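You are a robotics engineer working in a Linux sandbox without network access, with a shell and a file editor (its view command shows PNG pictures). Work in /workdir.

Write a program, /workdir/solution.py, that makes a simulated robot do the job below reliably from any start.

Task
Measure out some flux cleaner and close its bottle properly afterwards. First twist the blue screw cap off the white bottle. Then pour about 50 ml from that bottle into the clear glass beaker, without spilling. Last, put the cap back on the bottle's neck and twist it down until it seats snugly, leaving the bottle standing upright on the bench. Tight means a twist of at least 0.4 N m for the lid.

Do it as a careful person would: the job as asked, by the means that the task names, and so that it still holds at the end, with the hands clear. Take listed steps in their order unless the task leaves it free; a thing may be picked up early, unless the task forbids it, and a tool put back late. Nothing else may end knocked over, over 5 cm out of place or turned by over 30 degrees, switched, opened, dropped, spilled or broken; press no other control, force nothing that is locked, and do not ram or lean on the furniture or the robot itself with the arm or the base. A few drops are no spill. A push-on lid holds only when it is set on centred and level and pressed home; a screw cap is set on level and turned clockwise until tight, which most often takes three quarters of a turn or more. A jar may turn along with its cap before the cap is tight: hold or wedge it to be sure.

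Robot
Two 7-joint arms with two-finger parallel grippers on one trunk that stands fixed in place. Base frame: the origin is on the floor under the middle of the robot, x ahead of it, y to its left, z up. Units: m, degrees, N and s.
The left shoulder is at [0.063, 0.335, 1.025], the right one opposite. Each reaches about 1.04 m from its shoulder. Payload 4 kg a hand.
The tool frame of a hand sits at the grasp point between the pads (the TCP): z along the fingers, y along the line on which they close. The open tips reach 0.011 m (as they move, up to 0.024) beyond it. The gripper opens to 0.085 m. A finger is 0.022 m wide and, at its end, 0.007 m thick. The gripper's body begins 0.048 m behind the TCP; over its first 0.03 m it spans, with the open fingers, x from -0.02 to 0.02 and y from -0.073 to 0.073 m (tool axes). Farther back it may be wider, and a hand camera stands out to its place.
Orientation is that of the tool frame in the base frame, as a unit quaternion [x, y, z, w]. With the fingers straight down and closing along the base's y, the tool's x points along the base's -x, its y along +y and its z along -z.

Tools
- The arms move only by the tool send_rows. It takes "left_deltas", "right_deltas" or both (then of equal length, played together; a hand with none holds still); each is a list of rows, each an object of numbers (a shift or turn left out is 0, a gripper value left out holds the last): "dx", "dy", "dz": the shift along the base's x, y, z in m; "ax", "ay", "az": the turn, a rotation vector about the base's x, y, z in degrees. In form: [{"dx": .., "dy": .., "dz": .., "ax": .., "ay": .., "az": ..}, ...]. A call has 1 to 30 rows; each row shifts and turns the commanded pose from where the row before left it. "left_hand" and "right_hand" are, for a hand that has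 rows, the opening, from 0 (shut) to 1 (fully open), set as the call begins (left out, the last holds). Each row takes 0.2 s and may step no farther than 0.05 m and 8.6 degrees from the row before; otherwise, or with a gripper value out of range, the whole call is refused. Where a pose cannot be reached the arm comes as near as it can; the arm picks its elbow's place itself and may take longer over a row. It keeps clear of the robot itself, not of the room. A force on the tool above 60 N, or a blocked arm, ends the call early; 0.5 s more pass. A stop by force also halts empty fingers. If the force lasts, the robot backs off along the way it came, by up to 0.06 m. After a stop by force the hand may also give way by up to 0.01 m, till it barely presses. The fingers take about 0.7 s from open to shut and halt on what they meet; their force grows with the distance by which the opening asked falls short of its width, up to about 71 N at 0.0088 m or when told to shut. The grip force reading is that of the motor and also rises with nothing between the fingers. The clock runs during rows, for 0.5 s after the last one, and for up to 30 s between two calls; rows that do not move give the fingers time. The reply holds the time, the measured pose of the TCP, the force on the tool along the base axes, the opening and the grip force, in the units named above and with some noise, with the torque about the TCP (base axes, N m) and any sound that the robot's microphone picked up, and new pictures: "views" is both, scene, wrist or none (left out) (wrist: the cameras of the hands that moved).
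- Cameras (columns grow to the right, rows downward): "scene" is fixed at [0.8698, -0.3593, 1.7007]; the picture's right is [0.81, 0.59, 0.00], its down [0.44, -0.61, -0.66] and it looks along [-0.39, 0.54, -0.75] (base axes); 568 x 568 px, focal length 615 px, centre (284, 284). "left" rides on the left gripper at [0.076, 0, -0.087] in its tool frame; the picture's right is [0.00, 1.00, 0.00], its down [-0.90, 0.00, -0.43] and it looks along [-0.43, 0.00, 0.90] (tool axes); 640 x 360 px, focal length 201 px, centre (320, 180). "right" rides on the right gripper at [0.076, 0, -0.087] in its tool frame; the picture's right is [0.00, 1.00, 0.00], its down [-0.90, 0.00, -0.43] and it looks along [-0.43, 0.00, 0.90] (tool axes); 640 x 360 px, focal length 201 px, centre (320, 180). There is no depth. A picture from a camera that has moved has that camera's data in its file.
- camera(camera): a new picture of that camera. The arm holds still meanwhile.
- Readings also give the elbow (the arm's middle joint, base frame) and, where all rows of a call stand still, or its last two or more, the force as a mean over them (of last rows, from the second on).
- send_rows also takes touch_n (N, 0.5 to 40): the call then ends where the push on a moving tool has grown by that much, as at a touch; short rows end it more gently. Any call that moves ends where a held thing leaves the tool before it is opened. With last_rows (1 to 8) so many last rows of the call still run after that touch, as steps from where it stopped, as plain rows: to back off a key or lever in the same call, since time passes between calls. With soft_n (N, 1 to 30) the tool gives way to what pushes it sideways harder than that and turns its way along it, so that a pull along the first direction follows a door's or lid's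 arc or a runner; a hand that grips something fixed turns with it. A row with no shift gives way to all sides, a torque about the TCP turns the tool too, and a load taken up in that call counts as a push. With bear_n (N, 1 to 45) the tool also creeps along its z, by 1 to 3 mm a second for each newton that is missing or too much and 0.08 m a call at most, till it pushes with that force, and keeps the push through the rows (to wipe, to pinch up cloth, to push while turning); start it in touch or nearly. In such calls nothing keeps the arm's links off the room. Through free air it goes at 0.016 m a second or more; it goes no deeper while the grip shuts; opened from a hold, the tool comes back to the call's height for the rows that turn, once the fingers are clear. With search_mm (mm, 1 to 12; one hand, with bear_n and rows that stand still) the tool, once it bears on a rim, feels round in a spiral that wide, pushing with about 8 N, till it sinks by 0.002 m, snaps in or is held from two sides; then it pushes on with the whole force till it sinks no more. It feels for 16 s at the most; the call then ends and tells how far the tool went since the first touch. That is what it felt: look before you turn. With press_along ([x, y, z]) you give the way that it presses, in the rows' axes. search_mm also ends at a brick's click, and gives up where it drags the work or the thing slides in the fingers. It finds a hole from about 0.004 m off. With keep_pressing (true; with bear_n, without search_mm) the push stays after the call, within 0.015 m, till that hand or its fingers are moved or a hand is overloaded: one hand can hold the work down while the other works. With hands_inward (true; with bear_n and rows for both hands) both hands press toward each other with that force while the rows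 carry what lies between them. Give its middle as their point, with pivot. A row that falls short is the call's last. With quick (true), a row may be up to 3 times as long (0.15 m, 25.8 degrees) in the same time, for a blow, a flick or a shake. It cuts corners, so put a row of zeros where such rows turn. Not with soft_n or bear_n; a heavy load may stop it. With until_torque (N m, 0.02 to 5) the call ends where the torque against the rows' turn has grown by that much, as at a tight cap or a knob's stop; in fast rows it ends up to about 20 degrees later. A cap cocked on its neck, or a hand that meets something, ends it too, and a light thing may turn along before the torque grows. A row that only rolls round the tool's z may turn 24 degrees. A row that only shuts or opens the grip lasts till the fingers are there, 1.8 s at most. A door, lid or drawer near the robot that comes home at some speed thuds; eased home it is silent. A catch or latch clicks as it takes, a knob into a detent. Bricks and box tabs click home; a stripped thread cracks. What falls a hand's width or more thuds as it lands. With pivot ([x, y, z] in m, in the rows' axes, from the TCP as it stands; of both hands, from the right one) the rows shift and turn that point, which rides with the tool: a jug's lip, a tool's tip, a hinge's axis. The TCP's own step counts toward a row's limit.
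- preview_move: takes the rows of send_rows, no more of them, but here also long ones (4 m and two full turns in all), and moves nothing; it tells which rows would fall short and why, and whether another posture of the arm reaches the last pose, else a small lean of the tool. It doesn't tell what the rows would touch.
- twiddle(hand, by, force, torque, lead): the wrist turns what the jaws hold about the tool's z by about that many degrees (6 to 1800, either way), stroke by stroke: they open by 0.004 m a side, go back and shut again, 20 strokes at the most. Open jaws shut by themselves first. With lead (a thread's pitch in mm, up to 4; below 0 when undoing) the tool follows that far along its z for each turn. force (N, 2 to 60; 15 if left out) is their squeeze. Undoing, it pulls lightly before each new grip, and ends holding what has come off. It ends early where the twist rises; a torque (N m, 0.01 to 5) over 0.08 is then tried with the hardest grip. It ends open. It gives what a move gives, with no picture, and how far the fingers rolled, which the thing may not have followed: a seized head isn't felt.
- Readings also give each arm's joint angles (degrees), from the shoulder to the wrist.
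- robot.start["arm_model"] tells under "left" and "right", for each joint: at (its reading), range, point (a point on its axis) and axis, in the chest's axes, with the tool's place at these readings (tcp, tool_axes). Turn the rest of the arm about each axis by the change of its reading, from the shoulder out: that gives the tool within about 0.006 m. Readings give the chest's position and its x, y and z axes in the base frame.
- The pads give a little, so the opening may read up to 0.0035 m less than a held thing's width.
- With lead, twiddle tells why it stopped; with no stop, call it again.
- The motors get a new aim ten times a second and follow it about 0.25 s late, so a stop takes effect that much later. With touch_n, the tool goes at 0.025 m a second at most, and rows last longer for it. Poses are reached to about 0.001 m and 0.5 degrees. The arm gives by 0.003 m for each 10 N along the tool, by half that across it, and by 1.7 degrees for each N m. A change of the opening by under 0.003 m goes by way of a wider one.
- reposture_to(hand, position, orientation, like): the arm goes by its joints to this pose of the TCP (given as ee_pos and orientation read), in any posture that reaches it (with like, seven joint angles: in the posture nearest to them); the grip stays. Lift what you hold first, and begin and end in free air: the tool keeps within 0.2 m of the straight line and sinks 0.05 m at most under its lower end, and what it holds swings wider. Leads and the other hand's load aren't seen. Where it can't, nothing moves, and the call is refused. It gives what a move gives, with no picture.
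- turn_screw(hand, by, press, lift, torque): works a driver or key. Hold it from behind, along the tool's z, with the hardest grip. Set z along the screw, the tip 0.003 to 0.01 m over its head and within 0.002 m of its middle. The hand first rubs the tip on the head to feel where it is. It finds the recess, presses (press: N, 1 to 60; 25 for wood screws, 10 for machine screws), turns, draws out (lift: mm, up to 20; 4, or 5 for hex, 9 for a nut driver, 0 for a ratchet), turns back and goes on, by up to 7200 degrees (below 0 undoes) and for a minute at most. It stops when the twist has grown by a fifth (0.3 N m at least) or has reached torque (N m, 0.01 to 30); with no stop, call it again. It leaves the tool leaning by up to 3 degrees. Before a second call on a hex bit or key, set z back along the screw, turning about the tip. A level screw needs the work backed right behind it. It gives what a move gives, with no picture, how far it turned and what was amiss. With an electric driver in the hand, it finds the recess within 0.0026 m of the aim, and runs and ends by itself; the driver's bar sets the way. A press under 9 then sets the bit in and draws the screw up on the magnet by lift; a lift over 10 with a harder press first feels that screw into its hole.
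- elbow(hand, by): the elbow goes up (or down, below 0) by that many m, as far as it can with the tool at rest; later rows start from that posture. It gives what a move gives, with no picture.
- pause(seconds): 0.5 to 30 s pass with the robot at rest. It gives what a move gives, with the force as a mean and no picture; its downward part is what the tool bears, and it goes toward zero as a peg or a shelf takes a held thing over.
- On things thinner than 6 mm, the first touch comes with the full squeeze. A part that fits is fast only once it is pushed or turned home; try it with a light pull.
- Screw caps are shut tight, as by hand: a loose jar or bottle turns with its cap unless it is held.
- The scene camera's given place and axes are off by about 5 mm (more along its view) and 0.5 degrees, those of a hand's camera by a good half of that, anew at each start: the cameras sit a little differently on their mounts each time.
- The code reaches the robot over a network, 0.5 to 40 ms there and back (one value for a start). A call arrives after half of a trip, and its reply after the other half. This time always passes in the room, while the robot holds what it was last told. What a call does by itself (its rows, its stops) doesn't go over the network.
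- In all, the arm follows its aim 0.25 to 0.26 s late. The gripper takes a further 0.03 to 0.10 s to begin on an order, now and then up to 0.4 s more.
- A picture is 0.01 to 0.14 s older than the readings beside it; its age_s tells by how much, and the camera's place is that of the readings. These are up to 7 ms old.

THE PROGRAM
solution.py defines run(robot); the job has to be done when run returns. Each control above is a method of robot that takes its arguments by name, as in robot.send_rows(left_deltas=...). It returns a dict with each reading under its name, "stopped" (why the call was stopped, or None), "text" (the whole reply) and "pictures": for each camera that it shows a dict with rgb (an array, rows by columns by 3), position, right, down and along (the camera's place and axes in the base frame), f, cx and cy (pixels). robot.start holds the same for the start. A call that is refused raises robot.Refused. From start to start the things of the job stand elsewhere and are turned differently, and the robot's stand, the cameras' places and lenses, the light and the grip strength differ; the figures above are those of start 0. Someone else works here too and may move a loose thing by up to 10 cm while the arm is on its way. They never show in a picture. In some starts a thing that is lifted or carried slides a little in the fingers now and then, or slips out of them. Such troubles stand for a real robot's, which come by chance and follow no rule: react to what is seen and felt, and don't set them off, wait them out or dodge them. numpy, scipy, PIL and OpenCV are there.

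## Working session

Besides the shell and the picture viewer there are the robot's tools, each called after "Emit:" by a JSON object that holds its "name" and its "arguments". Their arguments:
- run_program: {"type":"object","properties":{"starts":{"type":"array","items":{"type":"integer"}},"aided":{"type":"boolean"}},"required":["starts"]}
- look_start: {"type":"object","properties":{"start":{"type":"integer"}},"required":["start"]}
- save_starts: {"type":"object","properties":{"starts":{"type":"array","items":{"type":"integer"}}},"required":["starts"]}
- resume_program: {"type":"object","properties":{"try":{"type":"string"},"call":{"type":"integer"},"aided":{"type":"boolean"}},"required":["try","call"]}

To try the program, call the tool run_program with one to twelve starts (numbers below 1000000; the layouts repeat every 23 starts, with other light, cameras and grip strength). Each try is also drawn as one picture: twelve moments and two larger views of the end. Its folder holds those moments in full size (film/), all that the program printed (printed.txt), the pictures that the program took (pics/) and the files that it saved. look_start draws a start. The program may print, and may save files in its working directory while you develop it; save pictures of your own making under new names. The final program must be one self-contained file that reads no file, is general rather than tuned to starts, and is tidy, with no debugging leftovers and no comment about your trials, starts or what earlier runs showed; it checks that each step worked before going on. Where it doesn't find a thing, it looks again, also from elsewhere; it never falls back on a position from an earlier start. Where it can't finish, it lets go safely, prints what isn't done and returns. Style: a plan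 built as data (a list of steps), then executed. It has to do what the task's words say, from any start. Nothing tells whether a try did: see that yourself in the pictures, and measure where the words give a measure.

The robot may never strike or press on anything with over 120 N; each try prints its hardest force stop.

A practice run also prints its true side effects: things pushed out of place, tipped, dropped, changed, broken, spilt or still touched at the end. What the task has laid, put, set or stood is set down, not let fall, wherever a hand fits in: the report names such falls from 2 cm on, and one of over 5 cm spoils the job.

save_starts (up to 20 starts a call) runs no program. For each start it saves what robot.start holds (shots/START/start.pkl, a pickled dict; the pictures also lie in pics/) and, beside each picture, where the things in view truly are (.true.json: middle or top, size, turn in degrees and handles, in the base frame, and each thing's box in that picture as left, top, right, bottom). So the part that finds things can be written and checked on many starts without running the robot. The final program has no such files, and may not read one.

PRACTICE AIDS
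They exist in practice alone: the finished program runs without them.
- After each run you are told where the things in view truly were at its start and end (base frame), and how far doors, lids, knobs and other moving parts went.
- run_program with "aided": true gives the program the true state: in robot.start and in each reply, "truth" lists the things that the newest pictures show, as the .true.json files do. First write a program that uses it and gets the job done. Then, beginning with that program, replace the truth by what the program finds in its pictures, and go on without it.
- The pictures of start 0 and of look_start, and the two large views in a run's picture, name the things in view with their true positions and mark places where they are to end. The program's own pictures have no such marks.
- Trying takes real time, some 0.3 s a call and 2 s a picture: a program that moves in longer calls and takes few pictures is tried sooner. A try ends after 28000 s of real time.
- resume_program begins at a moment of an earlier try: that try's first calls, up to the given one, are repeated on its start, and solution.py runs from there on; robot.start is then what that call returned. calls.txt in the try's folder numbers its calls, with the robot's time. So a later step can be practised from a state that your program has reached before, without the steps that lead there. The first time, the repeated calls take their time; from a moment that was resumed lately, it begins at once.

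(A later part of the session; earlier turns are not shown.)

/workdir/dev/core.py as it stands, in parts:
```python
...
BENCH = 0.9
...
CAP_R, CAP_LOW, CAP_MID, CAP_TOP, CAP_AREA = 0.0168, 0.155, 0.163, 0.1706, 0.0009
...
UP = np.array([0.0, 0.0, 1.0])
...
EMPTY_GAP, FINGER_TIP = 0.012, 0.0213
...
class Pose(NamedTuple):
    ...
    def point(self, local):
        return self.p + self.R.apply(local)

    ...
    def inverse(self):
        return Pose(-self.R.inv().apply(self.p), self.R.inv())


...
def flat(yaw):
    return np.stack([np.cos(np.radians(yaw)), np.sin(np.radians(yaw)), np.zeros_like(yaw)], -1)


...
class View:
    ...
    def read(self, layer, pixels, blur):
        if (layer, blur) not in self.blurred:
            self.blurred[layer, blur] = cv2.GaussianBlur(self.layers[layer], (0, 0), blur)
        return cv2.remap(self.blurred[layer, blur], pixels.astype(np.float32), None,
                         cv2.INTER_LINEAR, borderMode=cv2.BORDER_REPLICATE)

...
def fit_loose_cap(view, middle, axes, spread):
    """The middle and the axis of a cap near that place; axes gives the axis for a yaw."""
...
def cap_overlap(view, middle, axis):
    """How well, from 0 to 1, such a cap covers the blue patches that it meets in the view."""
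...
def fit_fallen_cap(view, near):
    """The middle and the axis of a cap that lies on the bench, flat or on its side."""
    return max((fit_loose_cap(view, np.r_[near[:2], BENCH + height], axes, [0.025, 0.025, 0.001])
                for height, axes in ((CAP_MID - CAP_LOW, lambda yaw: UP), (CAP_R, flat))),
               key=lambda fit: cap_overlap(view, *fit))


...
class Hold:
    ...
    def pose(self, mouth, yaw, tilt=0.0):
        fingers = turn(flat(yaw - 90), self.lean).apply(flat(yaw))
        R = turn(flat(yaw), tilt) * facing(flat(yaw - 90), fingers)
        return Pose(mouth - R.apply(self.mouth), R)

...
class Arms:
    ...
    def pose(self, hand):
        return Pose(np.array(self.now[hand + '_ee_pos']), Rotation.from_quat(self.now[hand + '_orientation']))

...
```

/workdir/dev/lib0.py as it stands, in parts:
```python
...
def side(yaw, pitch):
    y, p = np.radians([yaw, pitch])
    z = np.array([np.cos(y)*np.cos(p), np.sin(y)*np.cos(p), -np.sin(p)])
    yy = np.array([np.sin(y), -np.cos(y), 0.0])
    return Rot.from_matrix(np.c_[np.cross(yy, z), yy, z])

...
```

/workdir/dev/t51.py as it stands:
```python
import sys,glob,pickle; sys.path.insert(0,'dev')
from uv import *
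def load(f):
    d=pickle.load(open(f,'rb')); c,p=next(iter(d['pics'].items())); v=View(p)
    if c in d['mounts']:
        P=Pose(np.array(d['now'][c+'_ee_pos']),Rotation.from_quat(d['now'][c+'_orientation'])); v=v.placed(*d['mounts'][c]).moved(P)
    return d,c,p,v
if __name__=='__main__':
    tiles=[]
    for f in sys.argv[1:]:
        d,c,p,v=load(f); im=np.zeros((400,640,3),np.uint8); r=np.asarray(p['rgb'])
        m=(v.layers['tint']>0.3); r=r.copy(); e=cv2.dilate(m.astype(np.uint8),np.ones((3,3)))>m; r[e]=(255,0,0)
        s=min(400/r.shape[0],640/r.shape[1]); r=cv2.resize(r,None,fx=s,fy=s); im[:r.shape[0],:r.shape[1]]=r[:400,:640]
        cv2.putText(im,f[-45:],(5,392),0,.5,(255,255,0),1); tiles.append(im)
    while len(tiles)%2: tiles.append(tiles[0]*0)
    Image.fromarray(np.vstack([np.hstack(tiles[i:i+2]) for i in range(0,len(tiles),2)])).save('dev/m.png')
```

```bash
cd /workdir && sed -n 1230,1545p dev/core.py; cat dev/hook.py
```

```text
        for _ in range(24):
            self.check_cap()
            self.see_held()
            spot = likeliest_spot(self.cap[:2], misses[-12:])
            arms.move(hand, [self.cap_over_mouth(0.008, spot)], 0.005)
            arms.feel(hand, self.cap_over_mouth(-0.03, spot), 3.5, 0.0015)
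            fingertips_on_ring = self.cap_seat()[2] + CAP_MID - RING_H < FINGER_TIP
            if self.see_cap() < MOUTH_H - CAP_LOW - 0.0028 or fingertips_on_ring:
                arms.grip(hand, CAP_OPENING)
                self.has_cap, self.capped = False, True
                return
            misses.append(self.cap_seat()[:2])
            arms.move(hand, [self.cap_over_mouth(0.026, spot)], 0.006)
        raise Trouble('the cap did not go onto the neck')

    def tighten(self):
        """Twist the cap down; tells whether it has become tight on its seat."""
        for _ in range(2):
            lift = self.see_held(play=0.012)
            stop = self.twist(0.0135 + lift, by=900, force=30, lead=3, torque=TIGHT_NM)
            self.arms.grip(self.capper, CAP_OPENING)
            self.lift_capper()
            if 'torque asked for' in stop and self.see_held(play=0.012) < 0.001:
                return True
        return False

    def recap(self):
        if not (self.has_cap or self.capped):
            self.fetch_cap()
        self.present()
        self.bring_capper()
        for tries_left in (2, 1, 0):
            if self.has_cap:
                self.set_cap_on()
            if self.tighten():
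                return self.park(self.capper)
            if tries_left:
                self.take_cap_off()
        raise Trouble('the cap did not seat tightly')

    # A cap that has fallen.

    def fetch_cap(self):
        """Find the cap on the bench, and end with it in the capper and the bottle in the holder."""
        arms, shun = self.arms, []
        if self.holding:
            self.park(self.capper)
            self.carry(self.bottle, self.yaw)
        for where in 3 * CAP_LOOKOUTS:
            views = []
            for hand in [self.capper] if self.holding else SIDE:
                self.park(hand)
                arms.move(hand, [lookout(hand, *where)], 0.03, 6.0)
                views.append(arms.look_out(hand))
            place, strength = scan(views + [arms.scene()], cap_sign, shun[-2:], CAP_ZONE)
            if self.holding and (strength > 0.7 or where == CAP_LOOKOUTS[-1]):
                self.fallen_cap = place if strength > 0.7 else None
                self.bottle = plan_place(self.capper, Hold(), self.bottle, self.things())[0]
                self.put_bottle_down()
                self.fallen_cap = None
            if strength > 0.7:
                things = self.things() + [(self.bottle, BODY_R, MOUTH_H)]
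                face = self.pick_cap(place, things)
                if face is not None:
                    self.turn_cap(face, things)
                    return self.take_bottle()
                shun.append(place)
        raise Trouble('the fallen cap was not found within reach')

    def pick_cap(self, middle, things):
        """Look at the cap from above, then grip it, if need be from two sides; gives its free face."""
        arms, axis = self.arms, UP
        hand = min(SIDE, key=lambda hand: plan_pick(hand, middle, axis, things)[0])
        self.capper, self.holder = hand, OTHER[hand]
        self.park(self.holder)
        arms.grip(hand, CAP_OPENING)
        for gripping in (False, True, True):
            cost, (at, face) = plan_pick(hand, middle, axis, things)
            if cost == np.inf:
                break
            arms.reposture(hand, swung_up(hand, at), top_posture(hand, at))
            self.repostured.add(hand)
            arms.move(hand, [drawn_back(at)])
            if gripping:
                self.grip_cap(at, middle, axis)
                things = things + [(at.point([0, y, 0]), 0.005, 0.03) for y in (-0.05, 0.05)]
            else:
                view = arms.look_out(hand)
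                middle, axis = fit_fallen_cap(view, middle)
            arms.move(hand, [drawn_back(at), swung_up(hand, at)], 0.012)
            if self.has_cap or cap_overlap(view, middle, axis) < 0.5:
                break
        return face if self.has_cap else None

    def grip_cap(self, at, middle, axis):
        """Go down round the fallen cap, aiming anew from close by, and shut the fingers on it."""
        arms, hand = self.arms, self.capper
        arms.move(hand, [at.shifted(at.R.apply(-0.04 * UP))], 0.012)
        view = arms.look_out(hand)
        seen, _ = fit_loose_cap(view, middle, lambda yaw: axis, [0.02, 0.02, 0])
        if cap_overlap(view, seen, axis) > 0.5:
            arms.feel(hand, at.shifted(seen - middle), 3.0)
            arms.grip(hand, 0.0)
            self.cap = arms.pose(hand).inverse().point(seen) * [1, 0, 1]
            self.has_cap = abs(arms.gap(hand) - 2 * CAP_R) < 0.005
            if not self.has_cap:
                arms.grip(hand, CAP_OPENING)

    def turn_cap(self, face, things):
        """Pass the cap from hand to hand till one has taken it by its top; that one is the capper."""
        arms = self.arms
        for _ in range(3):
            giver, taker = self.capper, self.holder
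            gives, takes = plan_pass(giver, self.cap, face, things)
            clear = takes.shifted(takes.R.apply(-0.06 * UP))
            arms.grip(taker, CAP_OPENING)
            for hand, pose in ((giver, gives), (taker, clear)):
                arms.reposture(hand, pose, MEETING_POSTURE)
                self.repostured.add(hand)
            self.check_cap()
            view = arms.look(taker)
            guess = arms.pose(taker).inverse().point(arms.pose(giver).point(self.cap))
            seen = fit_loose_cap(view, guess, lambda yaw: -UP, [0.0003, 0.008, 0.008])[0]
            arms.move(taker, [Pose(arms.pose(taker).point(seen - CAP_DEPTH * UP), takes.R)], 0.005)
            arms.grip(taker, 0.0)
            aside = arms.pose(taker).inverse().point(arms.pose(giver).point(self.cap))[0]
            arms.grip(giver, CAP_OPENING)
            self.capper, self.holder, self.cap, face = taker, giver, np.array([aside, 0, CAP_DEPTH]), UP
            arms.move(giver, [gives.shifted(gives.R.apply(-0.06 * UP))], 0.01)
            self.park(giver)
            self.check_cap()
            if hollowness(view, seen) < 1.5:
                return self.park(taker)
        raise Trouble('the top of the cap was not made out')

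    # The pour.

    def see_beaker(self, view, spread):
        """Find the beaker near where it is thought to stand."""
        def mark(feet, width):
            return rim_mark(view, feet, width) if self.poured else beaker_sign(view, feet, width)
        foot, quality = search(mark, self.beaker, [spread, spread, 0.001], (4, 2.5, 1.5), 4000)
        if quality > 0.22:
            self.beaker = foot
        return quality > 0.22

    def go_to_beaker(self):
        """Bring the tilted bottle low beside the beaker; gives the way to pour and a view."""
        arms, hand, shun = self.arms, self.holder, []
        for _ in range(5):
            cost, way = plan_pour(hand, self.hold, self.beaker, self.things(False))
            if cost == np.inf:
                raise Trouble('there is no free way to pour')
            poses = [self.hold.pouring(self.beaker, *way, tilt, VIEW_BACK, HIGH - LOW)
                     for tilt in np.linspace(0, VIEW_TILT, 5)]
            self.carry(poses[0].point(self.hold.mouth), way[0])
            arms.move(hand, poses[1:], 0.012, 3.0)
            view = arms.look(hand)
            self.check_hold(view)
            if self.see_beaker(view.moved(arms.pose(hand)), 0.03):
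                view = self.view_beaker(way)
                if self.see_beaker(view, 0.008):
                    return way, view
            shun.append(self.beaker)
            if not self.spot_beaker(self.all_views(), shun):
                self.carry(*plan_work(hand, self.hold, self.things())[1])
                self.spot_beaker(self.all_views(), shun[:-1])
                shun = []
        raise Trouble('the beaker is not to be seen')

    def view_beaker(self, way):
        arms = self.arms
        arms.move(self.holder, [self.hold.pouring(self.beaker, *way, VIEW_TILT, VIEW_BACK)], 0.012, 2.5)
        view = arms.look(self.holder)
        self.see_held(view)
        return view.moved(arms.pose(self.holder))

    def beaker_is_below(self, view):
        return search(lambda feet, width: rim_mark(view, feet, width),
                      self.beaker, [0.006, 0.006, 0.002], (4, 3), 400)[1] > 0.25

    def dose(self, way, tilt):
        """Tip the bottle over the beaker till the flow has died down; gives the tilt reached."""
        arms, hand, dry = self.arms, self.holder, min(72, tilt - 9)
        arms.move(hand, [self.hold.pouring(self.beaker, *way, dry)], 0.012, 2.5)
        view = arms.look(hand)
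        self.check_hold(view)
        if not self.beaker_is_below(view.moved(arms.pose(hand))):
            return None
        poses = [self.hold.pouring(self.beaker, *way, angle) for angle in (dry, tilt - 5, tilt)]
        arms.move(hand, poses[:2], 0.006, 2.0)
        arms.move(hand, poses[2:], 0.005, 0.7)
        arms.call('pause', seconds=8)
        reached = np.degrees(np.arccos(arms.pose(hand).R.apply(self.hold.axis)[2]))
        arms.move(hand, poses[:1], 0.006, 2.5)
        arms.call('pause', seconds=1.5)
        return reached

    def measure(self, view, full_weight):
        """Check the amount that the tilt tells against the level and, in doubt, the weight."""
        seen = self.gauge.millilitres(view)
        if seen is None or abs(seen - self.poured) > 6:
            weighed = (full_weight - self.arms.weigh(self.holder, 30)) / N_PER_ML
            others = [weighed] if seen is None else [weighed, seen]
            amount = max(0, np.clip(self.poured, min(others) - 4, max(others) + 4))
            self.onset += (self.poured - amount) / ML_PER_DEGREE
            self.poured = amount

    def pour(self):
        self.park(self.capper)
        way, view = self.go_to_beaker()
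        full_weight = self.arms.weigh(self.holder, 30) + self.poured * N_PER_ML
        if self.gauge is None:
            self.gauge = Gauge(view, self.beaker)
            self.onset = FULL_TILT - max(0, full_weight - FULL_N - 0.08) / N_PER_ML / ML_PER_DEGREE
        for _ in range(25):
            tilt = self.onset + min(TARGET_ML, self.poured + DOSE_ML) / ML_PER_DEGREE
            if self.poured > TARGET_ML - SHORT_ML or tilt > 100:
                break
            reached = self.dose(way, tilt)
            if reached is not None:
                self.poured = max(self.poured, (reached - self.onset) * ML_PER_DEGREE)
            view = self.view_beaker(way)
            self.gauge.foot = self.beaker
            if reached is None or not self.gauge.in_place(view):
                way, view = self.go_to_beaker()
                self.gauge.foot = self.beaker
            if reached is not None:
                self.measure(view, full_weight)
        if not -SHORT_ML < self.poured - TARGET_ML < OVER_ML:
            raise Trouble(f'the beaker holds about {self.poured:.0f} ml')

    # The end.

    def lay_cap_down(self):
        """Set the cap down on a bare part of the bench."""
        arms, hand = self.arms, self.capper
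        for either in SIDE:
            self.park(either)
        R, view = lookout(hand, 0, 0, 0, -25, 25).R, arms.look_out(hand)
        places = np.array([(x, SIDE[hand] * y, BENCH) for x in np.arange(0.67, 0.82, 0.01)
                           for y in np.arange(0.1, 0.55, 0.01)])
        standing = self.things() + [(self.bottle, BODY_R, CAP_TOP)]

        def option(place, bare):
            low = Pose(place + 0.015 * UP, R)
            return strain(hand, low.shifted(0.2 * UP)) + crowding([hand_balls(low)], standing) - 9 * bare, low
        low = cheapest(map(option, places, bare_sign(arms.scene(), places) + bare_sign(view, places)))[1]
        arms.move(hand, [low.shifted(0.2 * UP), low.shifted(0.14 * UP)])
        arms.feel(hand, low, 3.0)
        if arms.pose(hand).p[2] < BENCH + 0.04:
            arms.grip(hand, 0.5)
            self.has_cap = False
        arms.move(hand, [low.shifted(0.2 * UP)])

    def clear_hands(self):
        """Put down whatever is still held, and move the hands away."""
        if self.holding:
            self.put_bottle_down()
        if self.has_cap:
            self.lay_cap_down()
        if self.capper:
            self.park(self.capper)

    def recover(self):
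        """After a slip: see where the cap has gone, or put the bottle down and grip it afresh."""
        if self.has_cap and self.arms.gap(self.capper) < EMPTY_GAP:
            self.has_cap = False
            self.arms.grip(self.capper, CAP_OPENING)
            if self.holding:
                view = self.arms.look(self.holder)
                self.capped = fit_held(view, True, 0.012)[-1] > fit_held(view, False)[-1]
        elif self.holding:
            self.put_bottle_down()
            self.take_bottle()


# Each step: what it is, how it is done, and what must hold before it.
PLAN = [
    ('find the bottle and the beaker', Job.survey, lambda job: True),
    ('pick up the bottle', Job.take_bottle, lambda job: job.bottle is not None and job.beaker is not None),
    ('twist the cap off', Job.uncap, lambda job: job.holding),
    ('pour 50 ml into the beaker', Job.pour, lambda job: job.holding and job.opened),
    ('screw the cap back on', Job.recap, lambda job: job.holding and job.opened),
    ('stand the bottle on the bench', Job.put_bottle_down, lambda job: job.holding),
    ('clear the hands', Job.clear_hands, lambda job: True),
]


def attempt(job, step):
    """Do a step; if the bottle slips meanwhile, grip it afresh and do the step again."""
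    for slips in range(5):
        try:
            if slips:
                job.recover()
            return step(job)
        except Slipped as slip:
            reason = str(slip)
    raise Trouble(reason)


def run(robot):
    job, undone = Job(robot), []
    for name, step, ready in PLAN:
        try:
            if not ready(job):
                raise Trouble('an earlier step failed')
            attempt(job, step)
        except (Trouble, robot.Refused) as why:
            undone.append(f'Not done: {name} ({why}).')
    print('\n'.join(undone) or f'Done: about {job.poured:.0f} ml poured, cap tight, bottle standing.')


# ---- development hook
import pickle, time, traceback, sys
np.set_printoptions(suppress=True, linewidth=220, precision=2)
LOG = open('log.txt', 'w')
def say(*a): print(*a, file=LOG, flush=True)
class Spy:
    def __init__(s, robot):
        s._r, s.start, s.Refused, s.n, s.known, s.now, s.job, s.prev = robot, robot.start, robot.Refused, 0, {}, robot.start, None, {}
        s.keep('start', robot.start)
    def keep(s, tag, out):
        for t in out.get('truth', []): s.known[t['name']] = t
        if out.get('pictures'):
            j = s.job
            pickle.dump(dict(tag=tag, pics={c: dict(p) for c, p in out['pictures'].items()}, truth=out.get('truth'), now={k: v for k, v in s.now.items() if k not in ('pictures', 'text', 'arm_model', 'truth')},
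                H=j and j.holder, mounts=j and j.arms.mounts, beaker=j and j.beaker, bottle=j and j.bottle, capped=j and j.capped), open(f'p{s.n:03d}_{tag}.pkl', 'wb'))
    def __getattr__(s, name):
        def f(**k):
            stack = [fr.name for fr in traceback.extract_stack() if fr.name in vars(Job)]
            out = getattr(s._r, name)(**k); s.n += 1
            if 'left_ee_pos' in out: s.now = out
            s.keep('-'.join(stack[-2:]), out)
            msg = ''
            if name != 'camera' and s.job.holder:
                for nm, h in (('flux cleaner bottle', s.job.holder), ('lid', s.job.capper), ('lab beaker', None)):
                    t = next((t for t in out.get('truth', []) if t['name'] == nm), None)
                    if not t: continue
                    c = np.array(t['centre'])
                    if h and s.now[h + '_finger_gap'] < 0.075 and s.now[h + '_gripper_force'] > 20:
                        P = Pose(np.array(s.now[h + '_ee_pos']), Rotation.from_quat(s.now[h + '_orientation'])); loc = P.inverse().point(c) * 1000
                        if nm + 'h' not in s.prev or np.linalg.norm(loc - s.prev[nm + 'h']) > 2.5: msg += f" {nm[:4]} IN HAND {loc.round(1)} tilt {t.get('tilt')};"; s.prev[nm + 'h'] = loc
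                    elif nm != 'lid' and nm in s.prev and np.linalg.norm(c - s.prev[nm]) > 0.003: msg += f" {nm[:4]} MOVED {np.round(c - s.prev[nm], 3) * 1000};"
                    s.prev[nm] = c
            extra = [l for l in out['text'].split('\n') if l and not l.startswith(('left', 'right', 'chest', 'time', 'stopped'))] if name != 'camera' else []
            if name == 'pause' and k['seconds'] > 1.6: msg += f" force {out[s.job.holder + '_mean force']}"
            if msg or extra or out.get('stopped') or name == 'twiddle':
                say(s.n, out.get('time_s'), '/'.join(stack[-2:]), name, msg, out.get('stopped') or '', extra or '')
            return out
        return f
def true(name): return np.array(SPY.known[name]['centre']) if name in SPY.known else np.full(3, np.nan)
def wrap(owner, name, after):
    f = owner[name] if isinstance(owner, dict) else getattr(owner, name)
    def g(*a, **k):
        r = f(*a, **k); say('   ', SPY.n, name, after(r, *a, **k)); return r
    owner.__setitem__(name, g) if isinstance(owner, dict) else setattr(owner, name, g)
G = globals()
def held_err(r, view, capped, play=0):
    P = SPY.job.arms.pose(SPY.job.holder); a = leaning(r[1], r[2])
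    return f"mouth {r[0] * 1000} lean {r[1]:.1f} roll {r[2]:.1f} lift {r[3] * 1000:.1f} q {r[4]:.2f} err {(r[0] - 0.084 * a - P.inverse().point(true('flux cleaner bottle'))) * 1000} gap {SPY.job.arms.gap(SPY.job.holder)}" + (f" truelift {np.linalg.norm(true('lid') - true('flux cleaner bottle')) * 1000 - 79:.1f}" if play else '')
wrap(G, 'fit_held', held_err)
wrap(G, 'fit_mount', lambda r, v: f"{r[0] * 1000} q {r[1]:.2f}")
wrap(G, 'fit_standing', lambda r, *a: f"err {(r[0] - true('flux cleaner bottle'))[:2] * 1000} q {r[1]:.2f}")
NAMES = {'bottle_sign': 'flux cleaner bottle', 'beaker_sign': 'lab beaker', 'spray_sign': 'flux cleaner spray bottle'}
wrap(G, 'scan', lambda r, v, sign, *a: f"{sign.__name__} {r[0][:2] * 1000} err {(r[0] - true(NAMES[sign.__name__]))[:2] * 1000} strength {r[1]:.2f}")
wrap(Job, 'see_beaker', lambda r, j, *a: f"{r} err {(j.beaker - true('lab beaker'))[:2] * 1000} z {(j.beaker[2] - BENCH) * 1000:.1f} q {LASTQ[0]:.2f}")
wrap(Gauge, 'millilitres', lambda r, g, v: f"{r} model {SPY.job.poured:.1f} rim {g.steady(v)[1]:.2f}/{g.clear:.2f} peak {(g.profile(v, g.steady(v)[0] + g.offset) - g.empty).max():.2f}")
wrap(Job, 'dose', lambda r, j, w, t: f'TILT {r} asked {t:.2f} true ml {15.2 * ((r or 0) - 80.71):.1f}')
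wrap(Job, 'measure', lambda r, j, *a: f'poured {j.poured:.1f}')
wrap(Arms, 'raise_elbow', lambda r, a, h: f"{a.now[h + '_joint angles']}")
wrap(Job, 'carry', lambda r, j, *a: f"{j.arms.now[j.holder + '_joint angles']}")
wrap(Job, 'see_cap', lambda r, j: f"lift {r * 1000:.1f} q {LASTQ[0]:.2f} seat {j.cap_seat() * 1000} cap {j.cap * 1000} true {j.arms.pose(j.capper).inverse().point(true('lid')) * 1000}")
wrap(G, 'likeliest_spot', lambda r, g, m: f'{r * 1000}')
wrap(Job, 'choose_hands', lambda r, j: j.holder)
wrap(Job, 'present', lambda r, j: f"{j.arms.pose(j.holder).point(j.hold.mouth)}")
wrap(Job, 'bring_capper', lambda r, j: f"{j.arms.now[j.capper + '_joint angles']}")
wrap(Job, 'go_to_beaker', lambda r, j: f"{r[0]} {j.arms.now[j.holder + '_joint angles']}")
LASTQ = [0]; _search = search
def search(*a):
    r = _search(*a); LASTQ[0] = r[1]; return r
_init = Job.__init__
def init(s, robot): _init(s, robot); robot.job = s
Job.__init__ = init
_tinit = Trouble.__init__
def tinit(s, *a):
    _tinit(s, *a); say('!!! TROUBLE', SPY.n, type(s).__name__, a, [fr.name for fr in traceback.extract_stack() if fr.name in vars(Job)], SPY.now['left_joint angles'], SPY.now['right_joint angles'])
Trouble.__init__ = tinit
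_run = run
def run(robot):
    global SPY
    SPY = Spy(robot)
    try: _run(SPY)
    except Exception as e: say(traceback.format_exc()); print('CRASH', repr(e)[:150])
    say('END', SPY.now['time_s'])
def lying_err(r, views, *a):
    c, l = true('flux cleaner bottle'), true('lid'); ax = unit(l - c)
    return f"mouth {r[0][:2] * 1000} yaw {r[1]:.1f} strength {r[2]:.2f} q {LASTQ[0]:.2f} err {(r[0] - c - 0.084 * flat(r[1]))[:2] * 1000} yaw err {(r[1] - heading(ax) + 180) % 360 - 180:.1f} z {c[2]}"
wrap(G, 'fit_lying', lying_err)
wrap(Job, 'grip_lying', lambda r, j, m, y, roll: f"{r} {j.holder} lean {j.hold.lean} roll {roll} {j.arms.now[j.holder + '_joint angles']}")
wrap(Job, 'plan_laying', lambda r, j, *a: f"{r.p} yaw {heading(r.R.apply(j.hold.axis)):.0f}")
wrap(Arms, 'reposture', lambda r, a, h, p, like: f"{h} like {np.round(like)} got {a.now[h + '_joint angles']}")
```

```bash
cd /workdir && cp dev/core.py dev/core7.py && python - <<'E'
s=open('dev/core.py').read()
a='''    """The middle and the axis of a cap that lies on the bench, flat or on its side."""
    return max((fit_loose_cap(view, np.r_[near[:2], BENCH + height], axes, [0.025, 0.025, 0.001])
                for height, axes in ((CAP_MID - CAP_LOW, lambda yaw: UP), (CAP_R, flat))),
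               key=lambda fit: cap_overlap(view, *fit))
'''
b='''    """The middle and the axis of a cap that lies on the bench: on its side or, in doubt, flat."""
    return max((fit_loose_cap(view, np.r_[near[:2], BENCH + height], axes, [0.025, 0.025, 0.001])
                for height, axes in ((CAP_MID - CAP_LOW, lambda yaw: UP), (CAP_R, flat))),
               key=lambda fit: cap_overlap(view, *fit) + 0.07 * fit[1][2])
'''
assert a in s; s=s.replace(a,b)
a='''            self.cap = arms.pose(hand).inverse().point(seen) * [1, 0, 1]
'''
b='''            self.cap = np.minimum(arms.pose(hand).inverse().point(seen) * [1, 0, 1], FINGER_TIP - 0.002)
'''
assert a in s; s=s.replace(a,b)
open('dev/core.py','w').write(s)
E
awk 'length>112' dev/core.py; python -m pyflakes dev/core.py 2>/dev/null; cat dev/t52.py; ls; ls runs 2>/dev/null | tail -5
```

```text
import sys; sys.path.insert(0,'dev')
from t51 import *
import re
prev=None
for f in sorted(sum((glob.glob(f'runs/{r}_start*/p*-pick_cap.pkl') for r in sys.argv[1:]),[])):
    d,c,p,v=load(f); t=next((t for t in d['truth'] if t['name']=='lid'),None)
    n=int(re.search(r'/p(\d+)',f)[1]); run=f.split('/')[1]
    vs=[prev[2],v] if prev and prev[0]==run and n-prev[1]<9 and len(prev[3])==1 else [v]
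    prev=(run,n,v,vs)
    P=Pose(np.array(d['now'][c+'_ee_pos']),Rotation.from_quat(d['now'][c+'_orientation']))
    m=np.array(t['centre']) if t and distance(np.array(t['centre']),P.p)<.2 else None
    if m is None:
        g=[l for l in open(f'runs/{run}/log.txt') if f' {n} fit_fallen' in l][0]; m=np.array(g.split('[')[1].split(']')[0].split(),float)/1000; t=dict(tilt='FALSE')
    fits=[fit_loose_cap(v,np.r_[m[:2],BENCH+h],ax,[.025,.025,.001]) for h,ax in ((.008,lambda y:UP),(CAP_R,flat))]
    print(f[5:21],t['tilt'],' | '.join(f"{((a-m)*1000).round(1)} {heading(b):.0f} {cap_overlap(v,a,b):.2f}" for a,b in fits))
__pycache__
dev
pics
runs
shots
solution.py
start0
042_start12
042_start18
042_start19
042_start21
042_start22
```

```bash
cd /workdir && python dev/t52.py 041 042 2>&1 | tail -40; sh dev/mk.sh; cat dev/mk.sh; tail -3 solution.py
```

```text
041_start1/p169_ 180 [-1.5  0.4  1. ] 0 0.89 | [-5.  -2.2  7.8] -142 0.59
041_start1/p196_ 180 [-2.1 -0.3  1. ] 0 0.89 | [-4.6 -1.8  7.8] -153 0.63
041_start1/p234_ 180 [-1.   0.2  1. ] 0 0.89 | [-4.8  2.1  7.8] -24 0.61
041_start10/p148 1 [-0.6 -0.   1. ] 0 0.82 | [ 0.3 -0.1  7.8] 174 0.83
041_start10/p180 180 [ 2.2 -0.  -1. ] 0 0.90 | [-5.   1.8  7.8] -17 0.88
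041_start12/p134 180 [-1.2  1.3  0.9] 0 0.84 | [1.  7.5 7.8] -110 0.49
041_start12/p161 180 [18.7 -8.  -1. ] 0 0.02 | [0.1 5.4 7.9] 60 0.02
041_start12/p200 180 [-19.3 -25.    1. ] 0 0.00 | [ 25.  -25.    9.8] 29 0.00
041_start12/p216 180 [-1.1 -0.9  1. ] 0 0.81 | [-1.   1.6  7.8] 46 0.60
041_start12/p249 180 [15.4 -5.7 -0.6] 0 0.04 | [0.2 7.4 7.8] 57 0.04
041_start14/p140 1 [-1.   0.9  1. ] 0 0.88 | [3.6 1.7 9.8] -169 0.69
041_start16/p153 179 [-1.2 -0.5  0.9] 0 0.88 | [ 3.2 -2.9  7.8] 156 0.56
041_start16/p184 180 [-1.2 -0.3 -1. ] 0 0.85 | [-3.7 -0.5  7.8] -180 0.72
041_start17/p158 FALSE [-0.6  1.1 -0. ] 0 0.13 | [0.9 4.9 8.8] 174 0.11
042_start1/p171_ 180 [-1.2  0.4  1. ] 0 0.91 | [-4.6 -2.2  8.1] -146 0.60
042_start1/p196_ 180 [-1.7  0.4  1. ] 0 0.92 | [-5.3  0.9  7.8] 174 0.61
042_start1/p233_ 180 [1.2 1.4 0.8] 0 0.82 | [-1.7  0.1  7.8] -147 0.71
042_start1/p271_ 180 [0.7 0.8 0.1] 0 0.81 | [-2.   2.1  8. ] -28 0.71
042_start1/p296_ 180 [1.5 1.2 0.2] 0 0.79 | [1.  1.2 7.9] 168 0.82
042_start12/p135 180 [-0.4  0.4 -1. ] 0 0.79 | [ 3.2 -3.1  8.4] -49 0.66
042_start18/p136 180 [-1.5 -0.8  1. ] 0 0.89 | [-0.8 -0.6  7.8] 55 0.64
042_start19/p147 0 [-4.2 -1.8 -1. ] 0 0.69 | [-1.7 -1.7  7.8] -139 0.82
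042_start19/p184 0 [-6.7 -0.9 -0.9] 0 0.59 | [-2.6 -2.9  7.8] 44 0.80
042_start19/p232 FALSE [ 0. -0. -0.] 0 0.13 | [0.1 4.3 9.8] 176 0.12
042_start19/p249 0 [-4.6 -2.5 -1. ] 0 0.68 | [-3.  -2.2  7.8] -142 0.82
042_start19/p284 FALSE [ 0.3 -0.2 -1.7] 0 0.13 | [1.  2.5 7.6] 175 0.11
042_start21/p134 180 [-0.8  0.6  1. ] 0 0.91 | [-4.3  3.6  7.8] 144 0.59
042_start21/p162 180 [ -3.6  -1.  -13. ] 0 0.96 | [-4.6 -1.4 -4.2] 20 0.72
042_start21/p218 FALSE [ 1.2 -0.  -0.6] 0 0.14 | [0.9 1.3 8. ] 180 0.12
042_start21/p252 FALSE [ 0. -0.  0.] 0 0.14 | [-7.9  2.   6.8] 180 0.10
042_start22/p193 FALSE [ 0. -0.  0.] 0 0.15 | [1.  1.8 8.8] 176 0.13
cd /workdir && cat dev/core.py dev/hook.py > solution.py && python -c "import solution" && rm -f log.txt
wrap(Job, 'grip_lying', lambda r, j, m, y, roll: f"{r} {j.holder} lean {j.hold.lean} roll {roll} {j.arms.now[j.holder + '_joint angles']}")
wrap(Job, 'plan_laying', lambda r, j, *a: f"{r.p} yaw {heading(r.R.apply(j.hold.axis)):.0f}")
wrap(Arms, 'reposture', lambda r, a, h, p, like: f"{h} like {np.round(like)} got {a.now[h + '_joint angles']}")
```

```bash
cd /workdir && cp dev/core.py solution.py && python -c "import solution" && grep -n "open(\|pickle\|truth" solution.py
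```

```text
(no output)
```

Emit:
{"name": "run_program", "arguments": {"starts": [3001,3002,3003,3004,3005,3006,3007,3008,3009,3010,3011,3012]}}

```text
start 3001: the program ran to its end; ended at 330 s after 159 calls; force stops 0; side effects: none; picture: runs/043_start3001/film.png
truly, at the start (base frame, m): flux cleaner bottle middle [0.852, -0.071, 0.984], turned -42.0 degrees; lab beaker middle [0.804, -0.281, 0.947], turned 106.0 degrees
truly, at the end (base frame, m): flux cleaner bottle middle [0.851, -0.071, 0.984], turned -43.0 degrees; lab beaker middle [0.804, -0.281, 0.947], turned 106.0 degrees; lid middle [0.851, -0.071, 1.063], turned 49.0 degrees; steel parts dish middle [0.674, -0.22, 0.921], turned -90.0 degrees; flux cleaner spray bottle middle [0.974, 0.16, 1.012], turned -90.0 degrees; flux cleaner spray bottle trigger middle [0.974, 0.191, 1.08], turned to -0.0 degrees (shut 0.0, open 20.0); marker pen middle [0.72, -0.45, 0.909], turned -70.0 degrees; lot card middle [0.71, 0.32, 0.9], turned -93.0 degrees
truly, parts that move: flux cleaner spray bottle trigger turns from 0 (shut) to 20 (open) degrees: -0 at the start, -0 to -0 on the way, -0 at the end; left side bench drawer slides from 0 (shut) to 415 (open) mm: 0 at the start, 0 to 0 on the way, 0 at the end; parts scale tare button slides from 0 (shut) to 2 (open) mm: -0 at the start, -0 to -0 on the way, -0 at the end; desk fan vanes turns from 0 (shut) to 180 (open) degrees: 0 at the start, 0 to 0 on the way, 0 at the end
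Done: about 53 ml poured, cap tight, bottle standing.

start 3002: the program ran to its end; ended at 149 s after 92 calls; force stops 0; side effects: none; picture: runs/043_start3002/film.png
truly, at the start (base frame, m): flux cleaner bottle middle [0.701, 0.189, 0.984], turned 29.0 degrees; lab beaker middle [0.843, 0.031, 0.947], turned -68.0 degrees; lid middle [0.701, 0.189, 1.063], turned 29.0 degrees
truly, at the end (base frame, m): flux cleaner bottle middle [0.681, 0.336, 0.984], turned 42.0 degrees; lab beaker middle [0.843, 0.031, 0.947], turned -68.0 degrees; lid middle [0.681, 0.336, 1.063], turned 42.0 degrees; steel parts dish middle [0.81, -0.138, 0.921], turned -90.0 degrees
truly, parts that move: left side bench drawer slides from 0 (shut) to 415 (open) mm: 0 at the start, 0 to 0 on the way, 0 at the end; flux cleaner spray bottle trigger turns from 0 (shut) to 20 (open) degrees: -0 at the start, -0 to -0 on the way, -0 at the end; parts scale tare button slides from 0 (shut) to 2 (open) mm: -0 at the start, -0 to -0 on the way, -0 at the end
Not done: twist the cap off (the bottle is not seen standing upright).
Not done: pour 50 ml into the beaker (an earlier step failed).
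Not done: screw the cap back on (an earlier step failed).
Not done: stand the bottle on the bench (an earlier step failed).

start 3003: the program ran to its end; ended at 355 s after 152 calls; force stops 0; side effects: none; picture: runs/043_start3003/film.png
truly, at the start (base frame, m): flux cleaner bottle middle [0.781, 0.057, 0.984], turned -114.0 degrees; lab beaker middle [0.951, -0.126, 0.947], turned 151.0 degrees
truly, at the end (base frame, m): flux cleaner bottle middle [0.781, 0.057, 0.984], turned -113.0 degrees; lab beaker middle [0.951, -0.126, 0.947], turned 151.0 degrees; lid middle [0.781, 0.057, 1.063], turned -22.0 degrees; steel parts dish middle [0.81, -0.081, 0.921], turned -90.0 degrees; lot card middle [0.76, 0.37, 0.9], turned -93.0 degrees
truly, parts that move: flux cleaner spray bottle trigger turns from 0 (shut) to 20 (open) degrees: -0 at the start, -0 to -0 on the way, -0 at the end; left side bench drawer slides from 0 (shut) to 415 (open) mm: 0 at the start, 0 to 0 on the way, 0 at the end; parts scale tare button slides from 0 (shut) to 2 (open) mm: -0 at the start, -0 to -0 on the way, -0 at the end
Done: about 50 ml poured, cap tight, bottle standing.

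start 3004: the program ran to its end; ended at 316 s after 144 calls; force stops 0; side effects: none; picture: runs/043_start3004/film.png
truly, at the start (base frame, m): flux cleaner bottle middle [0.772, 0.113, 0.984], turned 98.0 degrees; lab beaker middle [0.928, 0.052, 0.947], turned 89.0 degrees
truly, at the end (base frame, m): flux cleaner bottle middle [0.77, 0.113, 0.984], turned 98.0 degrees; lab beaker middle [0.928, 0.052, 0.947], turned 89.0 degrees; lid middle [0.77, 0.113, 1.063], turned -171.0 degrees; steel parts dish middle [0.76, -0.061, 0.921], turned -90.0 degrees; lot card middle [0.71, 0.37, 0.9], turned -93.0 degrees
truly, parts that move: flux cleaner spray bottle trigger turns from 0 (shut) to 20 (open) degrees: -0 at the start, -0 to -0 on the way, -0 at the end; left side bench drawer slides from 0 (shut) to 415 (open) mm: 0 at the start, 0 to 0 on the way, 0 at the end; parts scale tare button slides from 0 (shut) to 2 (open) mm: -0 at the start, -0 to -0 on the way, -0 at the end
Done: about 47 ml poured, cap tight, bottle standing.

start 3005: the program ran to its end; ended at 361 s after 150 calls; force stops 0; side effects: none; picture: runs/043_start3005/film.png
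truly, at the start (base frame, m): flux cleaner bottle middle [0.645, 0.147, 0.984], turned 61.0 degrees; lab beaker middle [0.801, 0.002, 0.947], turned 154.0 degrees; lid middle [0.645, 0.147, 1.063], turned 61.0 degrees
truly, at the end (base frame, m): flux cleaner bottle middle [0.644, 0.145, 0.984], turned 55.0 degrees; lab beaker middle [0.801, 0.002, 0.947], turned 154.0 degrees; lid middle [0.644, 0.145, 1.063], turned 147.0 degrees; lot card middle [0.71, 0.32, 0.9], turned -93.0 degrees
truly, parts that move: left side bench drawer slides from 0 (shut) to 415 (open) mm: 0 at the start, 0 to 0 on the way, 0 at the end; parts scale tare button slides from 0 (shut) to 2 (open) mm: -0 at the start, -0 to -0 on the way, -0 at the end; flux cleaner spray bottle trigger turns from 0 (shut) to 20 (open) degrees: -0 at the start, -0 to -0 on the way, -0 at the end
Done: about 51 ml poured, cap tight, bottle standing.

start 3006: the program ran to its end; ended at 381 s after 191 calls; force stops 0; side effects: none; picture: runs/043_start3006/film.png
truly, at the start (base frame, m): flux cleaner bottle middle [0.985, 0.02, 0.984], turned 170.0 degrees; lab beaker middle [0.842, 0.113, 0.947], turned -80.0 degrees
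truly, at the end (base frame, m): flux cleaner bottle middle [0.974, -0.002, 0.984], turned 160.0 degrees; lab beaker middle [0.842, 0.113, 0.947], turned -80.0 degrees; lid middle [0.974, -0.002, 1.063], turned -113.0 degrees; steel parts dish middle [0.886, -0.17, 0.921], turned -90.0 degrees; flux cleaner spray bottle middle [1.186, 0.21, 1.012], turned -90.0 degrees; flux cleaner spray bottle trigger middle [1.186, 0.241, 1.08], turned to -0.0 degrees (shut 0.0, open 20.0)
truly, parts that move: flux cleaner spray bottle trigger turns from 0 (shut) to 20 (open) degrees: -0 at the start, -0 to -0 on the way, -0 at the end; right side bench drawer slides from 0 (shut) to 415 (open) mm: 0 at the start, 0 to 0 on the way, 0 at the end; left side bench drawer slides from 0 (shut) to 415 (open) mm: 0 at the start, 0 to 0 on the way, 0 at the end; parts scale tare button slides from 0 (shut) to 2 (open) mm: -0 at the start, -0 to -0 on the way, -0 at the end
Done: about 47 ml poured, cap tight, bottle standing.

start 3007: the program ran to its end; ended at 367 s after 165 calls; force stops 0; side effects: none; picture: runs/043_start3007/film.png
truly, at the start (base frame, m): flux cleaner bottle middle [0.812, 0.227, 0.984], turned 55.0 degrees; lab beaker middle [0.681, 0.06, 0.947], turned 143.0 degrees
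truly, at the end (base frame, m): flux cleaner bottle middle [0.81, 0.228, 0.984], turned 55.0 degrees; lab beaker middle [0.681, 0.06, 0.947], turned 143.0 degrees; lid middle [0.81, 0.228, 1.063], turned 147.0 degrees; lot card middle [0.71, 0.32, 0.9], turned -93.0 degrees; ink pad middle [0.94, 0.35, 0.908], turned -90.0 degrees; flux cleaner spray bottle trigger middle [1.06, 0.281, 1.08], turned to -0.0 degrees (shut 0.0, open 20.0); lot card middle [0.71, 0.48, 0.9], turned -88.0 degrees; flux cleaner spray bottle middle [1.06, 0.25, 1.012], turned -90.0 degrees; rubber stamp middle [0.91, 0.48, 0.939], turned -90.0 degrees; steel parts dish middle [0.76, -0.129, 0.921], turned -90.0 degrees; marker pen middle [0.72, -0.45, 0.909], turned -70.0 degrees
truly, parts that move: flux cleaner spray bottle trigger turns from 0 (shut) to 20 (open) degrees: -0 at the start, -0 to -0 on the way, -0 at the end; left side bench drawer slides from 0 (shut) to 415 (open) mm: 0 at the start, 0 to 0 on the way, 0 at the end; parts scale tare button slides from 0 (shut) to 2 (open) mm: -0 at the start, -0 to -0 on the way, -0 at the end; right side bench drawer slides from 0 (shut) to 415 (open) mm: 0 at the start, 0 to 0 on the way, 0 at the end; desk fan vanes turns from 0 (shut) to 180 (open) degrees: 0 at the start, 0 to 0 on the way, 0 at the end; desk fan speed dial turns from 0 (shut) to 120 (open) degrees: 0 at the start, 0 to 0 on the way, 0 at the end
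Done: about 53 ml poured, cap tight, bottle standing.

start 3008: the program ran to its end; ended at 367 s after 178 calls; force stops 0; side effects: none; picture: runs/043_start3008/film.png
truly, at the start (base frame, m): flux cleaner bottle middle [0.814, 0.11, 0.984], turned 36.0 degrees; lab beaker middle [0.78, -0.06, 0.947], turned 37.0 degrees
truly, at the end (base frame, m): flux cleaner bottle middle [0.815, 0.11, 0.984], turned 28.0 degrees; lab beaker middle [0.78, -0.06, 0.947], turned 37.0 degrees; lid middle [0.815, 0.11, 1.063], turned 121.0 degrees; flux cleaner spray bottle trigger middle [1.01, 0.198, 1.08], turned to -0.0 degrees (shut 0.0, open 20.0); lot card middle [0.66, 0.27, 0.9], turned -93.0 degrees; flux cleaner spray bottle middle [1.01, 0.167, 1.012], turned -90.0 degrees; ink pad middle [0.89, 0.3, 0.908], turned -90.0 degrees; rubber stamp middle [0.86, 0.43, 0.939], turned -90.0 degrees; lot card middle [0.66, 0.43, 0.9], turned -88.0 degrees; steel parts dish middle [0.71, -0.212, 0.921], turned -90.0 degrees; marker pen middle [0.67, -0.5, 0.909], turned -70.0 degrees
truly, parts that move: flux cleaner spray bottle trigger turns from 0 (shut) to 20 (open) degrees: -0 at the start, -0 to -0 on the way, -0 at the end; left side bench drawer slides from 0 (shut) to 415 (open) mm: 0 at the start, 0 to 0 on the way, 0 at the end; desk fan vanes turns from 0 (shut) to 180 (open) degrees: 0 at the start, 0 to 0 on the way, 0 at the end; desk fan speed dial turns from 0 (shut) to 120 (open) degrees: 0 at the start, 0 to 0 on the way, 0 at the end
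Done: about 49 ml poured, cap tight, bottle standing.

start 3009: the program ran to its end; ended at 335 s after 157 calls; force stops 0; side effects: none; picture: runs/043_start3009/film.png
truly, at the start (base frame, m): flux cleaner bottle middle [0.861, 0.185, 0.984], turned -31.0 degrees; lab beaker middle [0.827, -0.118, 0.947], turned 62.0 degrees
truly, at the end (base frame, m): flux cleaner bottle middle [0.86, 0.185, 0.984], turned -26.0 degrees; lab beaker middle [0.827, -0.118, 0.947], turned 62.0 degrees; lid middle [0.86, 0.185, 1.063], turned 63.0 degrees; lot card middle [0.71, 0.32, 0.9], turned -93.0 degrees; flux cleaner spray bottle trigger middle [1.06, 0.128, 1.08], turned to -0.0 degrees (shut 0.0, open 20.0); ink pad middle [0.94, 0.35, 0.908], turned -90.0 degrees; flux cleaner spray bottle middle [1.06, 0.097, 1.012], turned -90.0 degrees; rubber stamp middle [0.91, 0.48, 0.939], turned -90.0 degrees; lot card middle [0.71, 0.48, 0.9], turned -88.0 degrees; marker pen middle [0.72, -0.45, 0.909], turned -70.0 degrees
truly, parts that move: flux cleaner spray bottle trigger turns from 0 (shut) to 20 (open) degrees: -0 at the start, -0 to -0 on the way, -0 at the end; left side bench drawer slides from 0 (shut) to 415 (open) mm: 0 at the start, 0 to 0 on the way, 0 at the end; right side bench drawer slides from 0 (shut) to 415 (open) mm: 0 at the start, 0 to 0 on the way, 0 at the end; desk fan vanes turns from 0 (shut) to 180 (open) degrees: 0 at the start, 0 to 0 on the way, 0 at the end; desk fan speed dial turns from 0 (shut) to 120 (open) degrees: 0 at the start, 0 to 0 on the way, 0 at the end
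Done: about 48 ml poured, cap tight, bottle standing.

start 3010: the program ran to its end; ended at 330 s after 153 calls; force stops 0; side effects: none; picture: runs/043_start3010/film.png
truly, at the start (base frame, m): flux cleaner bottle middle [0.853, 0.337, 0.984], turned -118.0 degrees; lab beaker middle [0.7, -0.028, 0.947], turned -15.0 degrees
truly, at the end (base frame, m): flux cleaner bottle middle [0.852, 0.338, 0.984], turned -117.0 degrees; lab beaker middle [0.7, -0.028, 0.947], turned -15.0 degrees; lid middle [0.852, 0.338, 1.063], turned -26.0 degrees; lot card middle [0.76, 0.37, 0.9], turned -93.0 degrees; lot card middle [0.76, 0.53, 0.9], turned -88.0 degrees; ink pad middle [0.99, 0.4, 0.908], turned -90.0 degrees; rubber stamp middle [0.96, 0.53, 0.939], turned -90.0 degrees; flux cleaner spray bottle trigger middle [1.157, 0.241, 1.08], turned to -0.0 degrees (shut 0.0, open 20.0); flux cleaner spray bottle middle [1.157, 0.21, 1.012], turned -90.0 degrees
truly, parts that move: left side bench drawer slides from 0 (shut) to 415 (open) mm: 0 at the start, 0 to 0 on the way, 0 at the end; flux cleaner spray bottle trigger turns from 0 (shut) to 20 (open) degrees: -0 at the start, -0 to -0 on the way, -0 at the end; parts scale tare button slides from 0 (shut) to 2 (open) mm: -0 at the start, -0 to -0 on the way, -0 at the end; right side bench drawer slides from 0 (shut) to 415 (open) mm: 0 at the start, 0 to 0 on the way, 0 at the end; desk fan vanes turns from 0 (shut) to 180 (open) degrees: 0 at the start, 0 to 0 on the way, 0 at the end; desk fan speed dial turns from 0 (shut) to 120 (open) degrees: 0 at the start, 0 to 0 on the way, 0 at the end
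Done: about 49 ml poured, cap tight, bottle standing.

start 3011: the program ran to its end; ended at 321 s after 149 calls; force stops 0; side effects: none; picture: runs/043_start3011/film.png
truly, at the start (base frame, m): flux cleaner bottle middle [0.801, 0.114, 0.984], turned -132.0 degrees; lab beaker middle [0.801, -0.088, 0.947], turned 17.0 degrees
truly, at the end (base frame, m): flux cleaner bottle middle [0.802, 0.114, 0.984], turned -133.0 degrees; lab beaker middle [0.801, -0.088, 0.947], turned 17.0 degrees; lid middle [0.802, 0.114, 1.063], turned -36.0 degrees; flux cleaner spray bottle trigger middle [0.996, 0.191, 1.08], turned to -0.0 degrees (shut 0.0, open 20.0); flux cleaner spray bottle middle [0.996, 0.16, 1.012], turned -90.0 degrees; lot card middle [0.71, 0.32, 0.9], turned -93.0 degrees; steel parts dish middle [0.696, -0.22, 0.921], turned -90.0 degrees; ink pad middle [0.94, 0.35, 0.908], turned -90.0 degrees
truly, parts that move: flux cleaner spray bottle trigger turns from 0 (shut) to 20 (open) degrees: -0 at the start, -0 to -0 on the way, -0 at the end; left side bench drawer slides from 0 (shut) to 415 (open) mm: 0 at the start, 0 to 0 on the way, 0 at the end; parts scale tare button slides from 0 (shut) to 2 (open) mm: -0 at the start, -0 to -0 on the way, -0 at the end
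Done: about 48 ml poured, cap tight, bottle standing.

start 3012: the program ran to its end; ended at 330 s after 146 calls; force stops 0; side effects: none; picture: runs/043_start3012/film.png
truly, at the start (base frame, m): flux cleaner bottle middle [0.641, 0.014, 0.984], turned -3.0 degrees; lab beaker middle [0.659, 0.189, 0.947], turned 31.0 degrees; lid middle [0.641, 0.014, 1.063], turned -3.0 degrees
truly, at the end (base frame, m): flux cleaner bottle middle [0.635, 0.016, 0.984], turned 1.0 degrees; lab beaker middle [0.659, 0.189, 0.947], turned 31.0 degrees; lid middle [0.635, 0.016, 1.063], turned 94.0 degrees; steel parts dish middle [0.76, -0.16, 0.921], turned -90.0 degrees; lot card middle [0.71, 0.32, 0.9], turned -93.0 degrees; marker pen middle [0.72, -0.45, 0.909], turned -70.0 degrees
truly, parts that move: right side bench drawer slides from 0 (shut) to 415 (open) mm: 0 at the start, 0 to 0 on the way, 0 at the end; desk fan vanes turns from 0 (shut) to 180 (open) degrees: 0 at the start, 0 to 0 on the way, 0 at the end; desk fan speed dial turns from 0 (shut) to 120 (open) degrees: 0 at the start, 0 to 0 on the way, 0 at the end; parts scale tare button slides from 0 (shut) to 2 (open) mm: -0 at the start, -0 to -0 on the way, -0 at the end; flux cleaner spray bottle trigger turns from 0 (shut) to 20 (open) degrees: -0 at the start, -0 to -0 on the way, -0 at the end
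Done: about 52 ml poured, cap tight, bottle standing.
```

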